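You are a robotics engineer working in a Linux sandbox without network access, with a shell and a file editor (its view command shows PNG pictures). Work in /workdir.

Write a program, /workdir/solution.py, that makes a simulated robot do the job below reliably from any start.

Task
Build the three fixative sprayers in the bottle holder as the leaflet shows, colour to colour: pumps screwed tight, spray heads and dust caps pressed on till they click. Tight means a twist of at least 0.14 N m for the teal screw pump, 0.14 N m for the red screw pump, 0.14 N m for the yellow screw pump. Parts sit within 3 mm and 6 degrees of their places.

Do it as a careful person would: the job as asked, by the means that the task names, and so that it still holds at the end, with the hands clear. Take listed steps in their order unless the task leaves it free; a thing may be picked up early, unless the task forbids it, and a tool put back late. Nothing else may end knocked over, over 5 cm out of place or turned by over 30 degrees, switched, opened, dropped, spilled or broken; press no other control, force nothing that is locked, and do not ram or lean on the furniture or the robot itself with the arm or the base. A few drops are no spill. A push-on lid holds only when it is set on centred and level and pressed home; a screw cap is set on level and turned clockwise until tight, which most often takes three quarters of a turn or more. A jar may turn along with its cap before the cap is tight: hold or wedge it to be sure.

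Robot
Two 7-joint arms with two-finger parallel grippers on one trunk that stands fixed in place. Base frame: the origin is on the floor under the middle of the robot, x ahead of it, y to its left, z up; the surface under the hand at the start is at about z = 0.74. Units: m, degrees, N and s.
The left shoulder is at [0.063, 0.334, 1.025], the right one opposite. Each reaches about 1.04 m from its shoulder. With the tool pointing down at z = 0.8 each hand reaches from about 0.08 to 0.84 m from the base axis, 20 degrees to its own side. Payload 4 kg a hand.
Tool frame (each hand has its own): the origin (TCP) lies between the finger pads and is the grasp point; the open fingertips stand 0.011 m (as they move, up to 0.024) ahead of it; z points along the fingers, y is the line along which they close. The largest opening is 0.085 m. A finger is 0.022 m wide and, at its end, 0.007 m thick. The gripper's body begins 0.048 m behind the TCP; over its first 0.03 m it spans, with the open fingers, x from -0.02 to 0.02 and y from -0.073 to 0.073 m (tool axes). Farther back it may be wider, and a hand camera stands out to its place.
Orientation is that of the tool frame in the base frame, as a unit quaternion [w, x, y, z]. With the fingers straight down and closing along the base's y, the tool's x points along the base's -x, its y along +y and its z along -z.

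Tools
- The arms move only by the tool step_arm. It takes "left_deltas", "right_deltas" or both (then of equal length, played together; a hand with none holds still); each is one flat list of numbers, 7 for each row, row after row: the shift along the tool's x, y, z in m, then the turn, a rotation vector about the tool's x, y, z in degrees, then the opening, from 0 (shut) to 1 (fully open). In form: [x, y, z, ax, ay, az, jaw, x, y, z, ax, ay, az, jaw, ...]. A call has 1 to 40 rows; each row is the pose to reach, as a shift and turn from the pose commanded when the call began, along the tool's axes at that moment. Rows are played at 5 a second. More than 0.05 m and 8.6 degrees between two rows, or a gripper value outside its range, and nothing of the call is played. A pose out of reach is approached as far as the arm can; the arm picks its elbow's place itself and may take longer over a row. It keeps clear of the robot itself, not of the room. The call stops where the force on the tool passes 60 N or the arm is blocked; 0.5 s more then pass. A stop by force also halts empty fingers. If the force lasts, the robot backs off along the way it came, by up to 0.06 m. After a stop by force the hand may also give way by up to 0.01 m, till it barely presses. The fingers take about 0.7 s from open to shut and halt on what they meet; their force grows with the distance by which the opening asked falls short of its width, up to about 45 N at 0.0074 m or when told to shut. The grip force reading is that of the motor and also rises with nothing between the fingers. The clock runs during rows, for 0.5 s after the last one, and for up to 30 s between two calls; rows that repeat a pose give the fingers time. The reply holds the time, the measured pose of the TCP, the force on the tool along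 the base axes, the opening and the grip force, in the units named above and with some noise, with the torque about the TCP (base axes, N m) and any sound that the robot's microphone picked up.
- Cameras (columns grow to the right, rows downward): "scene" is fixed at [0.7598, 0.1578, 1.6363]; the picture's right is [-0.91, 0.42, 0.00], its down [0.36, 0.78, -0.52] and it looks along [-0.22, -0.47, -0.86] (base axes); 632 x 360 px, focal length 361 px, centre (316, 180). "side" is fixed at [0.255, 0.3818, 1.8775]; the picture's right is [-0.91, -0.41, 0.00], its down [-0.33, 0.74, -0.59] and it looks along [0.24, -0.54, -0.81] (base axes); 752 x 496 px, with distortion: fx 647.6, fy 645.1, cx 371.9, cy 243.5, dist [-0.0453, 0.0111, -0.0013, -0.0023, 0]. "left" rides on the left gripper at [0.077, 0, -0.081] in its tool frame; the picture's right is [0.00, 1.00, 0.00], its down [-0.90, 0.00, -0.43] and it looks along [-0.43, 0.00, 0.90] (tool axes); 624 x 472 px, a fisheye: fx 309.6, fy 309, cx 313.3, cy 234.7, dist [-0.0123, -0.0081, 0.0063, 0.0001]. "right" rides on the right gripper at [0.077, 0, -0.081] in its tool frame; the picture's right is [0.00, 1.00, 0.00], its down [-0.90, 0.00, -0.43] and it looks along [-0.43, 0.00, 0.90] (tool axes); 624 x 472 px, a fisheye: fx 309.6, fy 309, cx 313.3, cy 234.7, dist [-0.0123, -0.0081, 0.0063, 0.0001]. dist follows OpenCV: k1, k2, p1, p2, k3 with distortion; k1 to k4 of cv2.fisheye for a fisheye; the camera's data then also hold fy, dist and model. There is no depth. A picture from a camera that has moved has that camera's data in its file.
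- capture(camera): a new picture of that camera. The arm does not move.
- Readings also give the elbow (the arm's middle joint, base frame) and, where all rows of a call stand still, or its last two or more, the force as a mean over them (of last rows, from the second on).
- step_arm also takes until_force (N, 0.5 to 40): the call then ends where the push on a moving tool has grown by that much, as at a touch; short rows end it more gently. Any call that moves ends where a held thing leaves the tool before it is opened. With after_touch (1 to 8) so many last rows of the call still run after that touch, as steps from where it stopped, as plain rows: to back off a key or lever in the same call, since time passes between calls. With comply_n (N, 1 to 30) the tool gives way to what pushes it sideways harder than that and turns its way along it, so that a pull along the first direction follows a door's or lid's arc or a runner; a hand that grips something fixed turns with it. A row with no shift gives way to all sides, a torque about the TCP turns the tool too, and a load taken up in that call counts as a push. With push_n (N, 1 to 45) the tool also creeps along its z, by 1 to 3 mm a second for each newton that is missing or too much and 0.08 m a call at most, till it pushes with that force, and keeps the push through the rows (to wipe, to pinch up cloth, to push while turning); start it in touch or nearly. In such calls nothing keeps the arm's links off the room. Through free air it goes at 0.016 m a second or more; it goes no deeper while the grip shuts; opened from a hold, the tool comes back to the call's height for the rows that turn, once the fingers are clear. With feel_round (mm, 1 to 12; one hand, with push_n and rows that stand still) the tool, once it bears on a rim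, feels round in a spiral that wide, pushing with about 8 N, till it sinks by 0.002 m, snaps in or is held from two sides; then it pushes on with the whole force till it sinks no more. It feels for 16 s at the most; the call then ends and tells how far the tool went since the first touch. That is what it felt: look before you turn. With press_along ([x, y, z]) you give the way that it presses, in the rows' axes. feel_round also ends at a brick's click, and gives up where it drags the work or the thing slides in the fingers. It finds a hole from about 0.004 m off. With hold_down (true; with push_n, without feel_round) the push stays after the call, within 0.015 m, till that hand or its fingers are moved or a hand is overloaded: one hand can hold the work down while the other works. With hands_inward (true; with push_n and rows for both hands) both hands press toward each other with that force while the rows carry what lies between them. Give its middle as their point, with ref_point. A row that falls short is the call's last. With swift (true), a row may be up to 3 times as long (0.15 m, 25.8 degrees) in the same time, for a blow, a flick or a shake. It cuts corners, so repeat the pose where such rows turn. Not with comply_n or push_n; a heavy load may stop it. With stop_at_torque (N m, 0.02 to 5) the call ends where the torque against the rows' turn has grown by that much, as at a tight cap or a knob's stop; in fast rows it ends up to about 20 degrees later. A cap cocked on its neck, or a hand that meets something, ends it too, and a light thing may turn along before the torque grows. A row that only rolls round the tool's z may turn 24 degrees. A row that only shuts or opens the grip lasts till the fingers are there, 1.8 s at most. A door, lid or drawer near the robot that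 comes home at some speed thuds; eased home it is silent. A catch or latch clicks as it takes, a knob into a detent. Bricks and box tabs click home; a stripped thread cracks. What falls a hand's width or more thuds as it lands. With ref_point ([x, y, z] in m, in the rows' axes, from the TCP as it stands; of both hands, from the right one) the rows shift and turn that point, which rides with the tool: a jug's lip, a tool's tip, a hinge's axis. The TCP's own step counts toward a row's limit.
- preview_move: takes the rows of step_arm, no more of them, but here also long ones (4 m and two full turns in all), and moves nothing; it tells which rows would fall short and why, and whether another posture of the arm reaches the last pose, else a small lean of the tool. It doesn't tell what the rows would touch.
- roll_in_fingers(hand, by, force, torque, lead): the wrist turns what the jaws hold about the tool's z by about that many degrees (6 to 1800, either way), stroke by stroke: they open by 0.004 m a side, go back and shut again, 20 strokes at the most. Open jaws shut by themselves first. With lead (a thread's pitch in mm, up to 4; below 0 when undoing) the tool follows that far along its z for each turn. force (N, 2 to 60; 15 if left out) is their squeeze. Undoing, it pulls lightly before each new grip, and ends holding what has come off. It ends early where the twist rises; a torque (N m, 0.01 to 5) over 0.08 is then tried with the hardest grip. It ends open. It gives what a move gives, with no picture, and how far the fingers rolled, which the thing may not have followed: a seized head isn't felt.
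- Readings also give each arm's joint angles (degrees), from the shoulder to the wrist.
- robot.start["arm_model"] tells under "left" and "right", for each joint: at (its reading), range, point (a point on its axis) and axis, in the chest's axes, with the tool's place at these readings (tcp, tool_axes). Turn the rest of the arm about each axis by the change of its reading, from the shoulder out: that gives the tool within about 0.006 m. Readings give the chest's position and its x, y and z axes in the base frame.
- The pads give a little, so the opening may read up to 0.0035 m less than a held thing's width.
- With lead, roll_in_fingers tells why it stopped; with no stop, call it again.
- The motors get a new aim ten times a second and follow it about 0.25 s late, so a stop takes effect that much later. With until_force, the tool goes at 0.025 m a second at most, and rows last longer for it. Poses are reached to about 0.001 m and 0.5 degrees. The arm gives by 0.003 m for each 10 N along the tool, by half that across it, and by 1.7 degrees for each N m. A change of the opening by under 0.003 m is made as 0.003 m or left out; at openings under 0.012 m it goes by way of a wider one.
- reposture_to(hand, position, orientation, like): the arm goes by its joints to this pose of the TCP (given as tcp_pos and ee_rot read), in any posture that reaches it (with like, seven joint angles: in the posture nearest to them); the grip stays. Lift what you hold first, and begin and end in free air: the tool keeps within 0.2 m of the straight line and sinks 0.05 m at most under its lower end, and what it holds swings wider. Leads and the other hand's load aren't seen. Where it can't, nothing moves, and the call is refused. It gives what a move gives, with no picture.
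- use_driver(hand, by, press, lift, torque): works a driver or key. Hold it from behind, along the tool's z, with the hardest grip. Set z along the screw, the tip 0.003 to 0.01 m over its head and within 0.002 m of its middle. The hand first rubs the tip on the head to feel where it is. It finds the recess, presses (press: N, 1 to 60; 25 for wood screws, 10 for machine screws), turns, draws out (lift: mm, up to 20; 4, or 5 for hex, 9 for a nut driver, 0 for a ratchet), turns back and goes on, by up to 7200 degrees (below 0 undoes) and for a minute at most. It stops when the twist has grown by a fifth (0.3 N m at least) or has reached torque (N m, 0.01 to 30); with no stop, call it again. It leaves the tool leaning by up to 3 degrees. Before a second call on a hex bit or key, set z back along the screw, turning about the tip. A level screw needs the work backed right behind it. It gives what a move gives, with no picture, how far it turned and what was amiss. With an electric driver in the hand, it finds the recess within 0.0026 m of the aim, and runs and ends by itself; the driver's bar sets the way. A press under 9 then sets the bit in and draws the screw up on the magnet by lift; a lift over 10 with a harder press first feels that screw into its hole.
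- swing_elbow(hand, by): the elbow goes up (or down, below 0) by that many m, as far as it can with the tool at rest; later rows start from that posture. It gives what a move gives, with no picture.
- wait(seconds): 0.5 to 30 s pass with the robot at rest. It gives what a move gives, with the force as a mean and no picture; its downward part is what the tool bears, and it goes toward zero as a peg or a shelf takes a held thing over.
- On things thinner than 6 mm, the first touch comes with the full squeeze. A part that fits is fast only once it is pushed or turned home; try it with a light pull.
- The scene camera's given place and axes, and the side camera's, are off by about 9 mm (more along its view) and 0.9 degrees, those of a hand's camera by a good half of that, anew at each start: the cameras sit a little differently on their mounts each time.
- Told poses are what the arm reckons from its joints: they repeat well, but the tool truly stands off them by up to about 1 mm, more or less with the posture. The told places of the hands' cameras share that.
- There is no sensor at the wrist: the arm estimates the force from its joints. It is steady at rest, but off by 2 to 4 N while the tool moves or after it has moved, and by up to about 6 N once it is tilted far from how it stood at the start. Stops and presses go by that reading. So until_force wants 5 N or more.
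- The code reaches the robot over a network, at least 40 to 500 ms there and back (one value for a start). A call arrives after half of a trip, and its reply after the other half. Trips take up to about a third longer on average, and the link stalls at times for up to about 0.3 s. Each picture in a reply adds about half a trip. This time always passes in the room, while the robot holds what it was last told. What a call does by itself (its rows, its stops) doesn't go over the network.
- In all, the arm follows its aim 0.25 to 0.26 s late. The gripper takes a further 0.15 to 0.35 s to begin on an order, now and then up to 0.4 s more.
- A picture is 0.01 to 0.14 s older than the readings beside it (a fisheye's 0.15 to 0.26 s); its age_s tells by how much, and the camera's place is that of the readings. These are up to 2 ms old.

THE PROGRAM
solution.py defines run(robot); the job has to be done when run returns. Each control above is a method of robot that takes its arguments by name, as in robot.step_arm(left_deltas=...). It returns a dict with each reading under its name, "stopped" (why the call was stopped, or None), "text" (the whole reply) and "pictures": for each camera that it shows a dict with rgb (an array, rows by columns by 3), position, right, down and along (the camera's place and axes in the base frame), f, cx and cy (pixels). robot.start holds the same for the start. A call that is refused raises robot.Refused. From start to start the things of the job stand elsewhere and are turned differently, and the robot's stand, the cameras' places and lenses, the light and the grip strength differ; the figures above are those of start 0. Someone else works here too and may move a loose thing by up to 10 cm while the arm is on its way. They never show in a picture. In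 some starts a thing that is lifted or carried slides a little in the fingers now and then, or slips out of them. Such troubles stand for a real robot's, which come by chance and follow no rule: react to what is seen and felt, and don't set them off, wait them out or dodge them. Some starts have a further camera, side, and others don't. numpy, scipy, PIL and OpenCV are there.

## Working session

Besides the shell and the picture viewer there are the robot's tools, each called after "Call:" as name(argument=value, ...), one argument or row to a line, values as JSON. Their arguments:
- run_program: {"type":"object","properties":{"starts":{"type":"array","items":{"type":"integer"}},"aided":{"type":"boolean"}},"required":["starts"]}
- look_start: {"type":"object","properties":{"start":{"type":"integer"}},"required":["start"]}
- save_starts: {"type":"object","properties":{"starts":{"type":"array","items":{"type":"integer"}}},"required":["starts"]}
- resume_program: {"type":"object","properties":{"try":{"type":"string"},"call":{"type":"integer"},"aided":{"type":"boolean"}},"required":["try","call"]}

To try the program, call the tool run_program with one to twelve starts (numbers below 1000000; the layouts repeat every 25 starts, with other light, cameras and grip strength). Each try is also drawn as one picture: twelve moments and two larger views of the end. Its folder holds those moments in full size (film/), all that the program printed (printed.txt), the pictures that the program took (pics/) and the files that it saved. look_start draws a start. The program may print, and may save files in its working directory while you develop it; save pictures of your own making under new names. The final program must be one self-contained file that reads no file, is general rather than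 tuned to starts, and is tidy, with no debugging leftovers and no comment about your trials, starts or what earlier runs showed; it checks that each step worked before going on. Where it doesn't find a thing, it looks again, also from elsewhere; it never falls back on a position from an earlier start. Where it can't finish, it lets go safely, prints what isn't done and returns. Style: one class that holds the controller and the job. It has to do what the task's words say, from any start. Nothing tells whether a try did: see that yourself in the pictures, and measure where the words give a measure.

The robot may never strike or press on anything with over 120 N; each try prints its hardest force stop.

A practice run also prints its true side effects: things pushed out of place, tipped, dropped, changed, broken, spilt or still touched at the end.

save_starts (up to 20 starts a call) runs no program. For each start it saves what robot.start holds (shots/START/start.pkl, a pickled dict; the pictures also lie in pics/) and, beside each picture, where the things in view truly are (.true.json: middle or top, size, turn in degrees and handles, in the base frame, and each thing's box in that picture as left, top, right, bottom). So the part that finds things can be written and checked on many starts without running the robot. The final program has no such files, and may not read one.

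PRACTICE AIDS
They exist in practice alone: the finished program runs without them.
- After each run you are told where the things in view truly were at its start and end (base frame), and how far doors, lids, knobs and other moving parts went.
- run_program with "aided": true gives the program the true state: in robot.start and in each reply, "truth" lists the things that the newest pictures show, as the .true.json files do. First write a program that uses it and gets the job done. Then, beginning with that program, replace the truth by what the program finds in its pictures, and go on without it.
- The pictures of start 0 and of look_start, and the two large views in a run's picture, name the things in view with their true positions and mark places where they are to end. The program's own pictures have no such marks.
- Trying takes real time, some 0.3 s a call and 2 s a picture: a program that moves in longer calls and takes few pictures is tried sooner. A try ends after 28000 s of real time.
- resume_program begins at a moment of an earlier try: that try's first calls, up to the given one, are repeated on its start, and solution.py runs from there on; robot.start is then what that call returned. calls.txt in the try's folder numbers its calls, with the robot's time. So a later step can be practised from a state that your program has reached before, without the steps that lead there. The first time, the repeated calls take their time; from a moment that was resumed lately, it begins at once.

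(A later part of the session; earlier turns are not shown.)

```bash
cd /workdir && cat src/c_vision.py
```

```text
    # ------------------------------------------------------------------ pictures

    def look(self):
        """Takes a picture with the working hand's camera."""
        picture = self.robot.capture(camera='right')['pictures']['right']
        return self.make_view(picture, *self.pose(), self.width())

    def make_view(self, picture, place, turn, width):
        view = SimpleNamespace(
            told_origin=np.array(picture['position']),
            told_axes=np.array([picture['right'], picture['down'], picture['along']]),
            focal=np.array([picture['f'], picture['fy']]), middle=np.array([picture['cx'], picture['cy']]),
            lens=picture['dist'], rgb=cv2.GaussianBlur(picture['rgb'].astype(np.float32), (0, 0), 0.6))
        self.apply_mount(view)
        rows, columns = np.indices(view.rgb.shape[:2])
        view.free = view.lit = np.hypot(columns - view.middle[0], rows - view.middle[1]) < picture['f']
        centres, radii = self.hand_spheres(width)
        ahead = centres[:, 2] > -0.095
        self.cover(view, place + centres[ahead] @ turn.T, radii[ahead] + 0.004)
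        self.read_colours(view)
        return view

    def cover(self, view, centres, radii):
        """Marks the pixels that some spheres hide."""
        free = view.free.astype(np.uint8)
        sizes = view.focal[0] * radii / np.linalg.norm(centres - view.origin, axis=1)
        for pixel, size in zip(self.project(view, centres), sizes):
            cv2.circle(free, (int(pixel[0]), int(pixel[1])), int(size), 0, -1)
        view.free = free > 0

    def apply_mount(self, view):
        view.origin = view.told_origin + self.mount[:3] @ view.told_axes
        view.axes = Rotation.from_rotvec(self.mount[3:]).as_matrix().T @ view.told_axes

    def read_colours(self, view):
        """Turns a picture into evidence per surface; the wooden table gives the white balance."""
        log = np.log(view.rgb + 8)
        redness, blueness = log[..., 0] - log[..., 1], log[..., 2] - log[..., 1]
        if self.table_tint is None:
            table = view.free & (view.rgb[..., 1] > 50) & (redness - blueness > 0.1)
            self.table_tint = np.median(redness[table]), np.median(blueness[table])
        redness, blueness = redness - self.table_tint[0], blueness - self.table_tint[1]
        off_wood = redness + 0.7 * blueness
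        cool = ramp(-off_wood, 0.08, 0.25)
        neutral = ramp(np.abs(off_wood), 0.2, 0.1)
        view.evidence = np.stack([
            cool * ramp(blueness, -0.15, 0.0) * ramp(-redness, 0.15, 0.3),
            ramp(off_wood, 0.15, 0.4),
            cool * ramp(-blueness, 0.12, 0.3),
            neutral * ramp(blueness - redness, 0.06, 0.2) * ramp(view.rgb[..., 1], 35, 60),
            -log.mean(axis=-1),
            neutral * ramp(redness - blueness, 0.05, 0.25)], axis=-1).astype(np.float32)

    @staticmethod
    def project(view, points):
        local = (points - view.origin) @ view.axes.T
        radius = np.hypot(local[..., 0], local[..., 1]) + 1e-12
        angle = np.arctan2(radius, local[..., 2])
        bent = angle * np.polyval([*view.lens[3::-1], 1.0], np.minimum(angle, 1.3) ** 2)
        return local[..., :2] * (bent / radius)[..., None] * view.focal + view.middle

    @staticmethod
    def in_sight(view, pixels):
        """Which pixels lie in the picture and are not covered by the fingers."""
        height, width = view.free.shape
        column, row = pixels[..., 0].astype(int), pixels[..., 1].astype(int)
        inside = (column > 2) & (column < width - 3) & (row > 2) & (row < height - 3)
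        return inside & view.free[row.clip(0, height - 1), column.clip(0, width - 1)]

    @staticmethod
    def sample(image, pixels):
        return cv2.remap(image, pixels.astype(np.float32), None, cv2.INTER_LINEAR,
                         borderMode=cv2.BORDER_REPLICATE)

    def behind_leaflet(self, points, eye):
        if self.leaflet is None:
            return np.zeros(points.shape[:-1], bool)
        sheet = self.leaflet.axes @ about(1, LEAFLET_LEAN - 90)
        points, eye = (points - self.leaflet.centre) @ sheet, (eye - self.leaflet.centre) @ sheet
        crossing = eye[1] + (points[..., 1] - eye[1]) * eye[2] / np.maximum(eye[2] - points[..., 2], 1e-6)
        return (points[..., 2] < 0) & (np.abs(crossing) < LEAFLET_HALF_WIDTH)

    def plan_view(self, views, height):
        """The evidence of several pictures laid onto a level plane and averaged."""
        points = np.dstack([self.grid, np.full(self.grid.shape[:2], height)])
        total, count = 0.0, 0.0
        for view in views:
            pixels = self.project(view, points)
            distance = np.linalg.norm(points - view.origin, axis=-1)
            seen = self.in_sight(view, pixels) & ~self.behind_leaflet(points, view.origin)
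            weight = (seen * (0.3 / distance) ** 2).astype(np.float32)[..., None]
            total, count = total + weight * self.sample(view.evidence, pixels), count + weight
        return total / np.maximum(count, 0.3)

    # ------------------------------------------------------------------ outlines

    @staticmethod
    def ring(centre, radius, surface, count=24):
        """A level circle: points, tangents, outward directions and the surface inside."""
        out = about(2, np.arange(count) * 360 / count)[:, :, 0]
        return centre + radius * out, np.cross(UP, out), out, np.full(count, surface)

    @staticmethod
    def rectangle(centre, half, surface, spacing, axes=np.eye(3)):
        """The border of a rectangle in the plane of the first two axes, in the form of `ring`."""
        sides = []
        for across, along in ((0, 1), (1, 0)):
            count = max(2, int(2 * half[along] / spacing))
            steps = ((np.arange(count) + 0.5) / count * 2 - 1)[:, None] * half[along] * axes[:, along]
            for out in (axes[:, across], -axes[:, across]):
                sides.append((centre + half[across] * out + 0.9 * steps, np.tile(axes[:, along], (count, 1)),
                              np.tile(out, (count, 1)), np.full(count, surface)))
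        return tuple(np.concatenate(column) for column in zip(*sides))

    def fixture(self, kind, centre, yaw, slots=None):
        """The holder, the pump stand or the leaflet: its edges, and boxes that enclose it."""
        level = np.eye(3)
        if kind == 'holder':
            edges = []
            for y, colour in zip(SOCKET_PITCH * np.array([1, 0, -1]), slots):
                edges += [self.ring([0, y, 0], SOCKET_RADIUS, DARK, 40),
                          self.rectangle([LABEL_OFFSET, y, 0], LABEL_HALF, colour, 0.004)]
            boxes = [((0, 0, -0.015), (0.04, 0.13, 0.015), level), ((0, 0, -0.026), (0.01, 0.15, 0.004), level)]
        elif kind == 'stand':
            edges = [self.rectangle(np.zeros(3), RAIL_HALF, WOOD, 0.005)]
            edges += [self.ring([x, 0, 0], 0.006, DARK, 8) for x in (-0.055, 0, 0.055)]
            boxes = [((0, 0, -0.046), (*RAIL_HALF, 0.046), level), ((0, 0, -0.088), (0.085, 0.04, 0.004), level)]
        else:
            sheet = about(1, LEAFLET_LEAN - 90)
            edges = [self.rectangle(0.148 * sheet[:, 0], (0.148, LEAFLET_HALF_WIDTH), WHITE, 0.008, sheet)]
            edges = [tuple(column[edges[0][0][:, 2] < 0.1] for column in edges[0])]
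            boxes = [(sheet @ [0.148, 0, -0.03], (0.156, LEAFLET_HALF_WIDTH, 0.03), sheet),
                     ((0.15, 0, 0.08), (0.05, LEAFLET_HALF_WIDTH, 0.09), level)]
        return SimpleNamespace(kind=kind, centre=np.array(centre, float), axes=about(2, yaw), slots=slots,
                               edges=tuple(np.concatenate(column) for column in zip(*edges)), boxes=boxes)

    @staticmethod
    def part(kind, colour, centre, axis):
        return SimpleNamespace(kind=kind, colour=colour, profile=PROFILES[kind], centre=np.array(centre, float),
                               axes=frame_along(unit(axis)), match=0.0)

    def seat(self, kind, colour, raised=0.0):
        """A part as it sits in its sprayer, on what stands there already."""
        if kind == 'bottle':
            socket = SOCKET_PITCH * (1 - self.holder.slots.index(colour))
            place = self.holder.centre + socket * self.holder.axes[:, 1]
        else:
            place = self.sprayers[colour].centre
        return self.part(kind, colour, [*place[:2], self.holder.centre[2] + SEAT[kind] + raised], UP)

    def sprayer(self, kind, colour, raised=0.0):
        """The outside of a sprayer whose topmost part is of the given kind."""
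        top, profile = self.seat(kind, colour, raised), list(PROFILES['bottle'][1:])
        for upper in list(PROFILES)[1:list(PROFILES).index(kind) + 1]:
            shift = SEAT[upper] - SEAT['bottle'] + raised * (upper == kind)
            pieces = [(low + shift, high + shift, radius, surface)
                      for low, high, radius, surface in PROFILES[upper] if high > 0]
            profile = [(low, min(high, pieces[0][0]), radius, surface)
                       for low, high, radius, surface in profile if low < pieces[0][0]] + pieces
        top.profile, top.centre[2] = profile, self.holder.centre[2] + SEAT['bottle']
        return top

    def outline(self, thing, eye):
        """The edges of a thing that show from a place: points, tangents, outward directions, surfaces."""
        if thing.kind not in PROFILES:
            points, tangents, outward, surfaces = thing.edges
            return thing.centre + points @ thing.axes.T, tangents @ thing.axes.T, outward @ thing.axes.T, surfaces
        axis = thing.axes[:, 2]
        height = (eye - thing.centre) @ axis
        aside = eye - thing.centre - height * axis + 1e-6 * thing.axes[:, 0]
        axes = np.column_stack([unit(aside), np.cross(axis, unit(aside)), axis])
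        points, tangents, outward, surfaces = self.part_outline(thing, np.linalg.norm(aside), height)
        return (thing.centre + points @ axes.T, tangents @ axes.T, outward @ axes.T,
                np.where(surfaces == OWN, thing.colour, surfaces))

    def part_outline(self, part, aside, height):
        """A part's outline in its own frame, seen from (aside, 0, height)."""
        eye, profile, pieces = np.array([aside, 0, height]), part.profile, []
        for index, (low, high, radius, _) in enumerate(profile):
            limb = np.degrees(np.arccos(min(1.0, radius / aside)))
            count = int((high - low) * np.sin(np.arctan2(aside, abs(height))) / 0.0025 + 0.5) if limb > 0 else 0
            along = (low + (np.arange(count) + 0.5) / max(count, 1) * (high - low))[:, None] * UP
            for out in about(2, [limb, -limb])[:, :, 0]:
                pieces.append((radius * out + along, 0 * along + UP, 0 * along + out, index))
            turns = np.linspace(-177, 183, 8 if radius < 0.005 else 32, endpoint=False)
            for end, sign in ((low, -1), (high, 1)):
                face_shows = sign * (height - end) > 0
                out = about(2, turns[(np.abs(turns) > limb) == face_shows])[:, :, 0]
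                pieces.append((radius * out + end * UP, np.cross(UP, out), out + sign * UP, index))
        points, tangents, outward = (np.concatenate([piece[i] for piece in pieces]) for i in range(3))
        owner = np.concatenate([np.full(len(piece[0]), piece[3]) for piece in pieces])
        low, high, radius, surface = np.array(profile).T
        normal = unit(np.cross(tangents, points - eye))
        normal *= np.sign(np.sum(normal * outward, axis=1))[:, None]
        # An edge shows where the ray just inside it meets its own piece first, and the ray just
        # outside meets another surface or nothing.
        ray = (points + np.array([-0.0001, 0.0005])[:, None, None] * normal - eye)[:, :, None]
        ends = np.sort([(low - height) / (ray[..., 2] + 1e-9), (high - height) / (ray[..., 2] + 1e-9)], axis=0)
        nearest = np.clip(-aside * ray[..., 0] / (ray[..., 0] ** 2 + ray[..., 1] ** 2), *ends)
        hits = np.hypot(aside + nearest * ray[..., 0], nearest * ray[..., 1]) < radius
        first = np.where(hits, np.abs(height - (low + high) / 2), np.inf).argmin(axis=-1)
        keep = (first[0] == owner) & ~(hits[1].any(axis=-1) & (surface[first[1]] == surface[owner]))
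        edges = [(points[keep], tangents[keep], normal[keep], surface[owner][keep].astype(int))]
        if part.kind == 'bottle' and height - high[-1] > 0.5 * aside:
            edges.append(self.ring(high[-1] * UP, MOUTH_RADIUS, DARK, 32))
        return tuple(np.concatenate(column) for column in zip(*edges))

    def find_edges(self, view, thing, reach):
        """Searches the picture across each point of a thing's outline, up to `reach` pixels.

        Gives the points, how their pixels move across the edge per metre, the gaps to the edges
        found (pixels) and the contrast there (0 to 1).
        """
        points, tangents, outward, surfaces = self.outline(thing, view.origin)
        pixels = self.project(view, points[:, None] + 1e-4 * np.vstack([np.zeros(3), np.eye(3)]))
        seen = self.in_sight(view, pixels[:, 0])
        if seen.sum() < 4:
            return np.zeros((0, 3)), np.zeros((0, 3)), np.zeros(0), np.zeros(0)
        slope = (pixels[seen, 1:] - pixels[seen, :1]) / 1e-4
        across = unit(np.einsum('nij,ni->nj', slope, tangents[seen]))[:, ::-1] * [1, -1]
        across *= np.sign(np.einsum('nij,ni,nj->n', slope, outward[seen], across))[:, None]
        offsets = np.arange(-reach - 2.5, reach + 2.6, 0.5)
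        lines = pixels[seen, :1] + offsets[:, None] * across[:, None]
        rows = np.arange(len(lines))
        evidence, rgb = self.sample(view.evidence, lines)[rows, :, surfaces[seen]], self.sample(view.rgb, lines)
        step = ndimage.correlate1d(evidence, np.array([1, 1, 1, 0, 0, 0, -1, -1, -1]) / 3, axis=1)[:, 4:-4]
        slopes = np.linalg.norm(rgb[:, 2:] - rgb[:, :-2], axis=-1)[:, 3:-3]
        offsets = offsets[4:-4]
        strength = np.clip(step, 0, 0.5) * np.sqrt(slopes) * np.exp(-0.5 * (offsets / reach) ** 2)
        best = strength[:, 1:-1].argmax(axis=1) + 1
        best = np.clip(best + np.stack([slopes[rows, best + i] for i in (-1, 0, 1)]).argmax(axis=0) - 1,
                       1, len(offsets) - 2)
        before, peak, after = (slopes[rows, best + i] for i in (-1, 0, 1))
        gaps = offsets[best] + 0.25 * np.clip((after - before) / np.maximum(2 * peak - before - after, 1e-6), -1, 1)
        return points[seen], np.einsum('nij,nj->ni', slope, across), gaps, ramp(step[rows, best], 0.05, 0.35)

    def fit(self, thing, views, spread, frame=np.eye(3), reaches=(6, 3, 2), mount_spread=None):
        """Moves a thing's model onto its edges in the pictures.

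        `spread` is how far it may be off: three shifts (m) and three turns (degrees) in `frame`.
        With `mount_spread` the camera's place on the hand is corrected as well.
        """
        to_radians = np.array([1, 1, 1, *np.radians([1, 1, 1])])
        spread = np.concatenate([to_radians * six for six in (spread, mount_spread) if six])
        moved = np.zeros(len(spread))
        for reach in reaches:
            rows, gaps, contrasts = [], [], []
            for view in views:
                points, slope, gap, contrast = self.find_edges(view, thing, reach)
                columns = [slope @ frame, np.cross(points - thing.centre, slope) @ frame]
                if mount_spread:
                    columns += [-slope @ view.axes.T, -np.cross(points - view.origin, slope) @ view.axes.T]
                rows.append(np.hstack(columns) * spread)
                gaps.append(gap)
                contrasts.append(contrast)
            rows, gaps, contrasts = np.vstack(rows), np.concatenate(gaps), np.concatenate(contrasts)
            step = np.zeros(len(spread))
            for scale in np.geomspace(reach, max(0.4, reach / 6), 6):
                weighted = rows.T * contrasts / (1 + ((gaps - rows @ step) / scale) ** 2)
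                step = np.linalg.solve(weighted @ rows + np.eye(len(spread)), weighted @ gaps - moved)
            moved += step
            step = step * spread
            thing.centre = thing.centre + frame @ step[:3]
            thing.axes = Rotation.from_rotvec(frame @ step[3:6]).as_matrix() @ thing.axes
            if mount_spread:
                self.mount = self.mount + step[6:]
                for view in views:
                    self.apply_mount(view)
        thing.match = self.match(thing, views)
        return thing

    def match(self, thing, views, tolerance=1.3):
        """The share of a thing's outline that the pictures confirm; the poorer pictures count less."""
        shares, weights = [], []
        for view in views:
            points, _, gaps, contrast = self.find_edges(view, thing, 2 * tolerance)
            if len(points) >= 16:
                shares.append(np.mean(contrast * ramp(np.abs(gaps), 1.5 * tolerance, 0.7 * tolerance)))
                weights.append(len(points) / np.linalg.norm(thing.centre - view.origin) ** 2)
        if not shares:
            return 0.0
        weights = np.array(weights) * (np.array(shares) + 0.15)
        return float(np.average(shares, weights=weights))

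    # ------------------------------------------------------------------ finding things

    def match_patches(self, plan, patches, yaws):
        """The best place and yaw for a pattern of rectangles (surface, middle, half size, weight)."""
        reach = int(max(np.hypot(*(np.abs(middle) + half)) for _, middle, half, _ in patches) / self.cell) + 1
        offsets = self.cell * np.dstack(np.mgrid[-reach:reach + 1, -reach:reach + 1])
        best = (-np.inf, None, None)
        for yaw in yaws:
            local, kernels = offsets @ about(2, yaw)[:2, :2], {}
            for surface, middle, half, weight in patches:
                inside = ramp(np.abs(local - middle) - half, self.cell / 2, -self.cell / 2).prod(axis=-1)
                kernels[surface] = kernels.get(surface, 0) + weight * inside / inside.sum()
            score = sum(cv2.filter2D(plan[..., surface], -1, kernel, borderType=cv2.BORDER_CONSTANT)
                        for surface, kernel in kernels.items())
            index = np.unravel_index(score.argmax(), score.shape)
            if score[index] > best[0]:
                best = (score[index], self.grid[index], yaw)
        return best

    def find_holder(self, views):
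        """Finds the holder by its row of three coloured labels."""
        height = self.table + HOLDER_HEIGHT
        plan, options = self.plan_view(views, height), []
        for slots in permutations(range(3)):
            patches = [(colour, (LABEL_OFFSET + x, y), LABEL_HALF, weight)
                       for y, colour in zip(SOCKET_PITCH * np.array([1, 0, -1]), slots)
                       for x, weight in ((0, 1 / 3), (0.02, -1 / 6), (-0.025, -1 / 6))]
            options.append((*self.match_patches(plan, patches, range(-20, 21, 4)), slots))
        score, place, yaw, slots = max(options, key=lambda option: option[0])
        return self.fixture('holder', [*place, height], yaw, slots) if score > 0.2 else None

    def calibrate(self, views):
        """Fits the holder's place and the camera's mount together, and takes the table's height from it."""
        self.fit(self.holder, views, (0.01, 0.01, 0.003, 0.01, 0.01, 3), reaches=(12, 8, 5, 3, 2, 2),
                 mount_spread=(0.006, 0.006, 0.006, 0.6, 0.6, 0.6))
        self.table = self.holder.centre[2] - HOLDER_HEIGHT

    def find_stand(self, views):
        height = self.table + STAND_HEIGHT
        patches = [(WOOD, (0, 0), RAIL_HALF, 1.0)]
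        patches += [(WOOD, (0, y), (0.085, 0.01), -0.3) for y in (-0.034, 0.034)]
        patches += [(WOOD, (x, 0), (0.01, 0.022), -0.2) for x in (-0.097, 0.097)]
        plan, options = self.plan_view(views, height), []
        for _ in range(3):
            _, place, yaw = self.match_patches(plan, patches, range(-90, 90, 6))
            stand = self.fixture('stand', [*place, height], yaw)
            options.append(self.fit(stand, views, (0.01, 0.01, 0.001, 0.01, 0.01, 5), reaches=(8, 4, 2)))
            plan[np.linalg.norm(self.grid - place, axis=-1) < 0.08] = 0
        stand = max(options, key=lambda option: option.match)
        return stand if stand.match > 0.3 else None

    def find_leaflet(self, views):
        height = self.table + 0.006
        patches = [(WHITE, (0.02, 0), (0.02, LEAFLET_HALF_WIDTH), 1.0), (WHITE, (-0.02, 0), (0.02, 0.24), -1.0)]
        patches += [(WHITE, (0.01, y), (0.01, 0.02), -0.15) for y in (-0.235, 0.235)]
        score, place, yaw = self.match_patches(self.plan_view(views, height), patches, range(-45, 46, 3))
        leaflet = self.fixture('leaflet', [*place, height], yaw)
        self.fit(leaflet, views, (0.01, 0.02, 0.001, 0.01, 0.01, 3), reaches=(10, 5, 2))
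        return leaflet if score > 0.25 else None
```

```bash
cd /workdir && cat src/d_find.py src/e_move.py
```

```text
    def views_of(self, place, views, count):
        """The nearest pictures in which no fixture hides a place."""
        solids, ranked = self.solids(parts=False), []
        for view in views:
            line = place + np.linspace(0.04, 0.6, 30)[:, None] * (view.origin - place)
            if self.in_sight(view, self.project(view, place)) and self.distance(line, solids).min() > 0:
                ranked.append((np.linalg.norm(view.origin - place), len(ranked), view))
        return [view for *_, view in sorted(ranked)[:count]]

    def guess_part(self, kind, colour, place, views, toppled):
        """The best fitting pose of a part near a spot of its colour; `toppled` also tries odd poses."""
        yaws = about(2, np.arange(0, 360, 15))[:, :, 0]
        radius, foot = max(piece[2] for piece in PROFILES[kind]), -PROFILES[kind][0][0]
        if kind == 'pump':
            rises = (0, -0.35, -0.8, 0.35) if toppled else (0, -0.35, -0.8)
            poses = [(radius * UP, level + rise * UP) for level in yaws for rise in rises]
        elif kind == 'bottle' and toppled:
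            poses = [(radius * UP + shift * level, level) for level in yaws for shift in (-0.012, 0, 0.012)]
        elif kind == 'bottle':
            poses = [(foot * UP + shift, UP) for shift in [np.zeros(3), *0.008 * yaws[::3]]]
        else:
            poses = [(foot * UP, UP)] + [(radius * UP, level) for level in yaws[:12:2] if toppled]
        lift = max(0.0, place[2] - self.table - 0.02) if kind != 'bottle' else 0.0
        base = np.array([*place[:2], self.table + lift])
        options = [self.part(kind, colour, base + offset, axis) for offset, axis in poses]
        if len(options) > 3:
            options = options[:1] + sorted(options[1:], key=lambda part: -self.match(part, views[:3], 2.5))[:3]
        for part in options:
            sway = 0.01 if part.axes[2, 2] > 0.99 else 10
            self.fit(part, views, (0.006, 0.006, 0.002 + lift, sway, sway, sway), reaches=(8, 4, 2))
        return max(options, key=lambda part: part.match + 0.05 * part.axes[2, 2])

    def smooth(self, plan, size):
        return cv2.GaussianBlur(plan, (0, 0), size / self.cell)

    def spots(self, plan, height, spacing, floor):
        """The peaks of a plan view that lie outside all known things, strongest first."""
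        points = np.dstack([self.grid, np.full(plan.shape, self.table + height)])
        plan, spots = plan * (self.distance(points, self.solids()) > 0.003), []
        while plan.max() > floor and len(spots) < 16:
            spots.append(points[np.unravel_index(plan.argmax(), plan.shape)])
            plan[np.linalg.norm(points - spots[-1], axis=-1) < spacing] = 0
        return spots

    def find_clutter(self, views):
        """Notes long coloured things that are no part of the job, so that the hand keeps off them."""
        points = np.dstack([self.grid, np.full(self.grid.shape[:2], self.table + 0.018)])
        coloured = self.plan_view(views, self.table + 0.018)[..., :3].max(axis=-1) > 0.5
        labels, count = ndimage.label(coloured & (self.distance(points, self.solids(parts=False)) > 0.02))
        for label in range(1, count + 1):
            blob = points[labels == label]
            middle = blob.mean(axis=0)
            if np.linalg.norm(blob - middle, axis=1).max() > 0.06:
                axes = np.linalg.svd(blob - middle, full_matrices=False)[2].T
                half = np.abs((blob - middle) @ axes).max(axis=0) + [0.01, 0.005, 0.018]
                if half[1] < 0.025:
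                    self.clutter.append((middle, axes, half))

    def find_parts(self, views, wanted, toppled=False):
        """Looks for the wanted parts (kind, colour) in several pictures and notes those that it finds."""
        for key in wanted:
            self.parts.pop(key, None)
        low, middle, high = (self.plan_view(views, self.table + height) for height in (0.012, 0.04, 0.088))
        shoulders = self.smooth(high[..., WHITE], 0.008) - self.smooth(high[..., WHITE], 0.03)
        options = []
        for colour in range(3):
            bands = self.smooth(middle[..., colour], 0.012)
            searches = [(['bottle'], False, self.spots(shoulders * np.sqrt(bands), 0.088, 0.03, 0.04)),
                        (['cap', 'head', 'pump'], toppled, self.spots(self.smooth(low[..., colour], 0.0035), 0.012, 0.016, 0.25))]
            if toppled:
                searches += [(['bottle'], True, self.spots(self.smooth(low[..., colour], 0.01), 0.02, 0.03, 0.25)),
                             (['cap', 'head', 'pump'], True, self.spots(self.smooth(middle[..., colour], 0.0035), 0.04, 0.016, 0.4))]
            for kinds, odd, spots in searches:
                for place in spots:
                    near = self.views_of(place, views, 6)
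                    for kind in kinds:
                        sure = [part for part in options if part.colour == colour and part.match > LEAST_MATCH[part.kind] + 0.25]
                        settled = any(part.kind == kind or self.overlap(part, place, 0.006) for part in sure)
                        if (kind, colour) in wanted and near and not settled:
                            options.append(self.guess_part(kind, colour, place, near, odd))
        for part in sorted(options, key=lambda option: -option.match):
            taken = any(self.overlap(other, part.centre, 0.003) for other in self.parts.values())
            if part.match > LEAST_MATCH[part.kind] and (part.kind, part.colour) not in self.parts and not taken:
                self.parts[part.kind, part.colour] = part

    def overlap(self, part, place, margin):
        return self.distance(place[None], self.part_solids(part))[0] < margin

    # ------------------------------------------------------------------ room to move

    @staticmethod
    def part_solids(part):
        """A part as cylinders: (centre, axes, half sizes); a cylinder has a radius and a half length."""
        return [(part.centre + (low + high) / 2 * part.axes[:, 2], part.axes, np.array([radius, (high - low) / 2]))
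                for low, high, radius, _ in part.profile]

    def solids(self, parts=True, without=(), near=None):
        """All that is known to stand on the table, as boxes and cylinders."""
        solids = [(thing.centre + thing.axes @ middle, thing.axes @ axes, np.array(half))
                  for thing in (self.holder, self.stand, self.leaflet) if thing
                  for middle, half, axes in thing.boxes]
        if parts:
            solids += self.clutter
            for part in [*self.parts.values(), *self.sprayers.values()]:
                if not any(part is other for other in without):
                    solids += self.part_solids(part)
        return [solid for solid in solids if near is None or self.distance(near, [solid], 0.3) < 0.3]

    @staticmethod
    def distance(points, solids, within=0.1):
        """The distance of each point from the nearest solid, up to `within`; below zero inside one."""
        flat = points.reshape(-1, 3)
        nearest = np.full(len(flat), within)
        for centre, axes, half in solids:
            local = np.abs(flat @ axes - centre @ axes)
            close = np.flatnonzero((local < half[[0, -2, -1]] + within).all(axis=1))
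            local = local[close]
            if len(half) == 2:
                local = np.column_stack([np.hypot(local[:, 0], local[:, 1]), local[:, 2]])
            beyond = local - half
            gap = np.linalg.norm(np.maximum(beyond, 0), axis=1) + np.minimum(beyond.max(axis=1), 0)
            nearest[close] = np.minimum(nearest[close], gap)
        return nearest.reshape(points.shape[:-1])

    # ------------------------------------------------------------------ moving

    def pose(self, hand='right'):
        w, x, y, z = self.state[hand + '_ee_rot']
        return np.array(self.state[hand + '_tcp_pos']), Rotation.from_quat([x, y, z, w]).as_matrix()

    def width(self):
        return self.state['right_width']

    def push(self):
        """The upward force on the working hand."""
        return self.state['right_wrist_force'][2]

    def step(self, rows, hand='right', **options):
        """Plays rows of shifts and turns; True if nothing stopped them."""
        jaw = np.clip(self.opening / FULL_OPENING, 0, 1)
        rows = np.column_stack([rows, np.full(len(rows), jaw)])
        self.state = self.robot.step_arm(**{hand + '_deltas': rows.ravel().tolist()}, **options)
        self.clicked |= 'snap' in self.state['text']
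        return self.state['stopped'] is None

    def grip(self, opening):
        self.opening = opening
        self.step(np.zeros((4, 6)))

    def rows_to(self, places, turns, hand='right'):
        place, turn = self.pose(hand)
        return np.hstack([(places - place) @ turn, Rotation.from_matrix(turn.T @ turns).as_rotvec(degrees=True)])

    def arrived(self, place, turn, shift=0.005, angle=3.0, hand='right'):
        row = self.rows_to(place, turn, hand)
        return np.linalg.norm(row[:3]) < shift and np.linalg.norm(row[3:]) < angle

    def follow(self, places, turns, hand='right', **options):
        """Follows a path; True if the hand got to its end."""
        while len(places):
            rows = self.rows_to(places[:39], turns[:39], hand)
            jumps = np.linalg.norm(np.diff(rows[:, 3:], axis=0), axis=1) > 8.5
            ends = np.append(jumps | (np.linalg.norm(rows[1:, 3:], axis=1) > 160), True)
            count = ends.argmax() + 1
            if not self.step(rows[[*range(count), count - 1]], hand, **options):
                return False
            if not self.arrived(places[count - 1], turns[count - 1], 0.012, 3.0, hand):
                return False
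            places, turns = places[count:], turns[count:]
        return True

    @staticmethod
    def line(start, end, long_way=False, stride=0.035):
        """Poses along a straight line, with the hand's lean and its yaw each changing evenly."""
        leans, yaws = [], []
        for _, turn in (start, end):
            leans.append(unit(np.cross(-UP, turn[:, 2])) * angle_between(-UP, turn[:, 2]))
            level = Rotation.from_rotvec(-leans[-1], degrees=True).as_matrix() @ turn @ DOWN
            yaws.append(np.degrees(np.arctan2(level[1, 0], level[0, 0])))
        lean, yaw, shift = leans[1] - leans[0], (yaws[1] - yaws[0] + 180) % 360 - 180, end[0] - start[0]
        yaw -= long_way * np.copysign(360, yaw)
        count = int(max(np.linalg.norm(shift) / stride, np.hypot(yaw, 1.4 * np.linalg.norm(lean)) / 7)) + 1
        shares = np.arange(1, count + 1)[:, None] / count
        turns = Rotation.from_rotvec(leans[0] + shares * lean, degrees=True).as_matrix()
        return start[0] + shares * shift, turns @ about(2, yaws[0] + shares[:, 0] * yaw) @ DOWN

    def move(self, place, turn=None, stride=0.02, **options):
        """A short straight move."""
        start = self.pose()
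        return self.follow(*self.line(start, (place, start[1] if turn is None else turn), stride=stride), **options)

    def ease_to(self, place, turn, force=8):
        """A slow move that ends at a touch; a halt shortly before the end takes out the arm's error."""
        way = place - self.pose()[0]
        stops = [place - 0.007 * unit(way)] * bool(np.linalg.norm(way) > 0.014) + [place]
        return all(self.move(stop, turn, stride=0.005, until_force=force) for stop in stops)

    def joints(self, places, turns):
        """The working arm's joint angles with the elbow up, and how far they are from a limit or a dead point."""
        upper, fore, hand = self.links
        wrist = places - hand * turns[..., 2] - self.shoulder
        span = np.linalg.norm(wrist, axis=-1)
        bend = np.arccos(np.clip((span ** 2 - upper ** 2 - fore ** 2) / (2 * upper * fore), -1, 1))
        pitch = np.arccos(wrist[..., 2] / span) - np.arctan2(fore * np.sin(bend), upper + fore * np.cos(bend))
        heading = np.arctan2(wrist[..., 1], wrist[..., 0])
        forearm = about(2, np.degrees(heading)) @ about(1, np.degrees(pitch + bend))
        local = forearm.swapaxes(-1, -2) @ turns @ about(2, 180)
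        angles = np.degrees(np.stack([
            heading, pitch, 0 * bend, bend, -np.arctan2(local[..., 1, 2], local[..., 0, 2]),
            np.arccos(np.clip(local[..., 2, 2], -1, 1)), -np.arctan2(local[..., 2, 1], -local[..., 2, 0])], axis=-1))
        slack = np.minimum(angles - self.joint_ranges[:, 0], self.joint_ranges[:, 1] - angles).min(axis=-1)
        return angles, np.minimum(slack, np.minimum(angles[..., 5], angles[..., 3] - 10))

    def clearance(self, places, turns, width, solids, held=None):
        """For each pose, the least gap between the hand, with what it holds, and the solids or the table."""
        centres, radii = self.hand_spheres(width)
        if held:
            centres, radii = (np.concatenate(pair) for pair in zip((centres, radii), self.part_spheres(held)))
        points = places[..., None, :] + centres @ turns.swapaxes(-1, -2)
        over_table = points[..., 2] - self.table + 0.02 * (centres[:, 2] > -0.02)
        return (np.minimum(self.distance(points, solids), over_table) - radii).min(axis=-1)

    def within_reach(self, place, turn, height):
        """A pose raised to a height, and drawn in as far as the arm's length asks."""
        place = np.array([*place[:2], max(place[2], height)])
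        wrist = place - self.links[2] * turn[:, 2] - self.shoulder
        room = np.sqrt(max(0.01, (0.97 * self.links[:2].sum()) ** 2 - wrist[2] ** 2))
        place[:2] -= unit(wrist[:2]) * max(0.0, np.linalg.norm(wrist[:2]) - room)
        return place, turn

    def route(self, goal):
        """The lowest path to a pose that keeps the hand off all things and the joints off their limits."""
        start, solids, width = self.pose(), self.solids(), max(self.width(), self.opening)
        ends = np.array([start[0], goal[0]]), np.array([start[1], goal[1]])
        gap = min(0.02, self.clearance(*ends, width, solids, self.held).min() - 0.002)
        slack = min(5.0, self.joints(*ends)[1].min() - 1)
        heights = [0.0, *(self.table + np.array([0.2, 0.27, 0.34]))]
        routes = [[start, self.within_reach(*start, z), self.within_reach(*goal, z), goal] for z in heights]
        middle = (self.shoulder + [0.48, 0.0, 0.03], about(2, 180) @ DOWN)
        routes += [[*stops[:2], middle, *stops[2:]] for stops in routes[2:]]
        for stops in routes:
            legs = []
            for leg in zip(stops, stops[1:]):
                for long_way in (False, True):
                    places, turns = self.line(*leg, long_way)
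                    angles, slacks = self.joints(np.vstack([leg[0][0], places]), np.array([leg[0][1], *turns]))
                    if (slacks.min() > slack and np.abs(np.diff(angles, axis=0)).max() < 45
                            and self.clearance(places, turns, width, solids, self.held).min() > gap):
                        legs.append((places, turns))
                        break
            if len(legs) == len(stops) - 1:
                return tuple(np.concatenate(column) for column in zip(*legs))
        return None

    def travel(self, place, turn):
        """Goes to a pose in free air; True if the hand got there."""
        if self.arrived(place, turn, 0.002, 1.0):
            return True
        path = self.route((place, turn))
        if path and self.follow(*path) and self.arrived(place, turn):
            return True
        if self.held and not self.still_held():
            return False
        above = self.within_reach(place, turn, self.table + 0.36)
        self.move(*self.within_reach(*self.pose(), self.table + 0.36))
        x, y, z, w = Rotation.from_matrix(turn).as_quat().tolist()
        try:
            self.state = self.robot.reposture_to(hand='right', position=above[0].tolist(), orientation=[w, x, y, z],
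                                                 like=self.joints(*above)[0].tolist())
        except self.robot.Refused:
            return False
        path = self.route((place, turn))
        return bool(path) and self.follow(*path) and self.arrived(place, turn)

    def park_other_arm(self):
        """Swings the left hand out to its own side, clear of the work and of the pictures."""
        place, turn = self.pose('left')
        shoulder = self.shoulder * [1, -1, 1]
        heading = np.degrees(np.arctan2(*(place - shoulder)[1::-1]))
        parked = shoulder + [0.34, 0.03, 0.045], about(2, 5 - heading) @ turn
        if not self.follow(*self.line((place, turn), parked), hand='left'):
            raise RuntimeError('the left arm could not be moved out of the way')

    def roll(self, degrees, per_row=24, **options):
        """Turns the hand about its own axis; clockwise as seen from the wrist."""
        angles = np.linspace(0, degrees, int(np.ceil(abs(degrees) / per_row)) + 1)[1:]
        return self.step(angles[:, None] * [0, 0, 0, 0, 0, 1], **options)

    def back_away(self, length=0.08):
        """Leaves a place by the roomiest of a few straight ways."""
        (place, turn), solids = self.pose(), self.solids()
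        ways = [UP, -turn[:, 2], unit(UP - turn[:, 2])]
        if self.held:
            lengthwise = turn @ self.held.axes[:, 2]
            ways += [unit(sign * lengthwise * [1, 1, 0] + rise * UP) for sign in (1, -1) for rise in (0.4, 1)]
        passed = place + np.linspace(0.1, 1, 10)[:, None] * length * np.array(ways)[:, None]
        hand, load = (self.clearance(passed, turn, self.width(), solids, held) for held in (None, self.held))
        score = 5 * np.minimum(hand.min(axis=1), 0.006) + np.minimum(load, 0.015).mean(axis=1)
        score += 0.002 * np.array(ways)[:, 2] + 0.01 * np.minimum(self.joints(passed, turn)[1].min(axis=1), 3)
        return self.move(passed[score.argmax(), -1], stride=0.012)

    def bear_down(self, force, until_click=False, lowest=-np.inf):
        """Presses straight down in small steps, holding the hand on its line while the arm gives.

        Returns how far the arm's aim has run ahead of the hand, for `ease_off`.
        """
        (start, turn), idle, asked = self.pose(), self.push(), np.zeros(3)
        for _ in range(24):
            place, missing = self.pose()[0], force - (self.push() - idle)
            if missing < 1.5 or place[2] < lowest or (until_click and self.clicked):
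                break
            shift = np.array([*(start - place)[:2], -min(0.0016, 0.0003 * missing)])
            asked += shift
            if not self.step([self.rows_to(place + shift, turn)] * 2):
                break
        return asked - (self.pose()[0] - start)

    def ease_off(self, ahead):
        place, turn = self.pose()
        self.step(np.linspace(0, 1, 5)[1:, None] * self.rows_to(place - ahead, turn))
```

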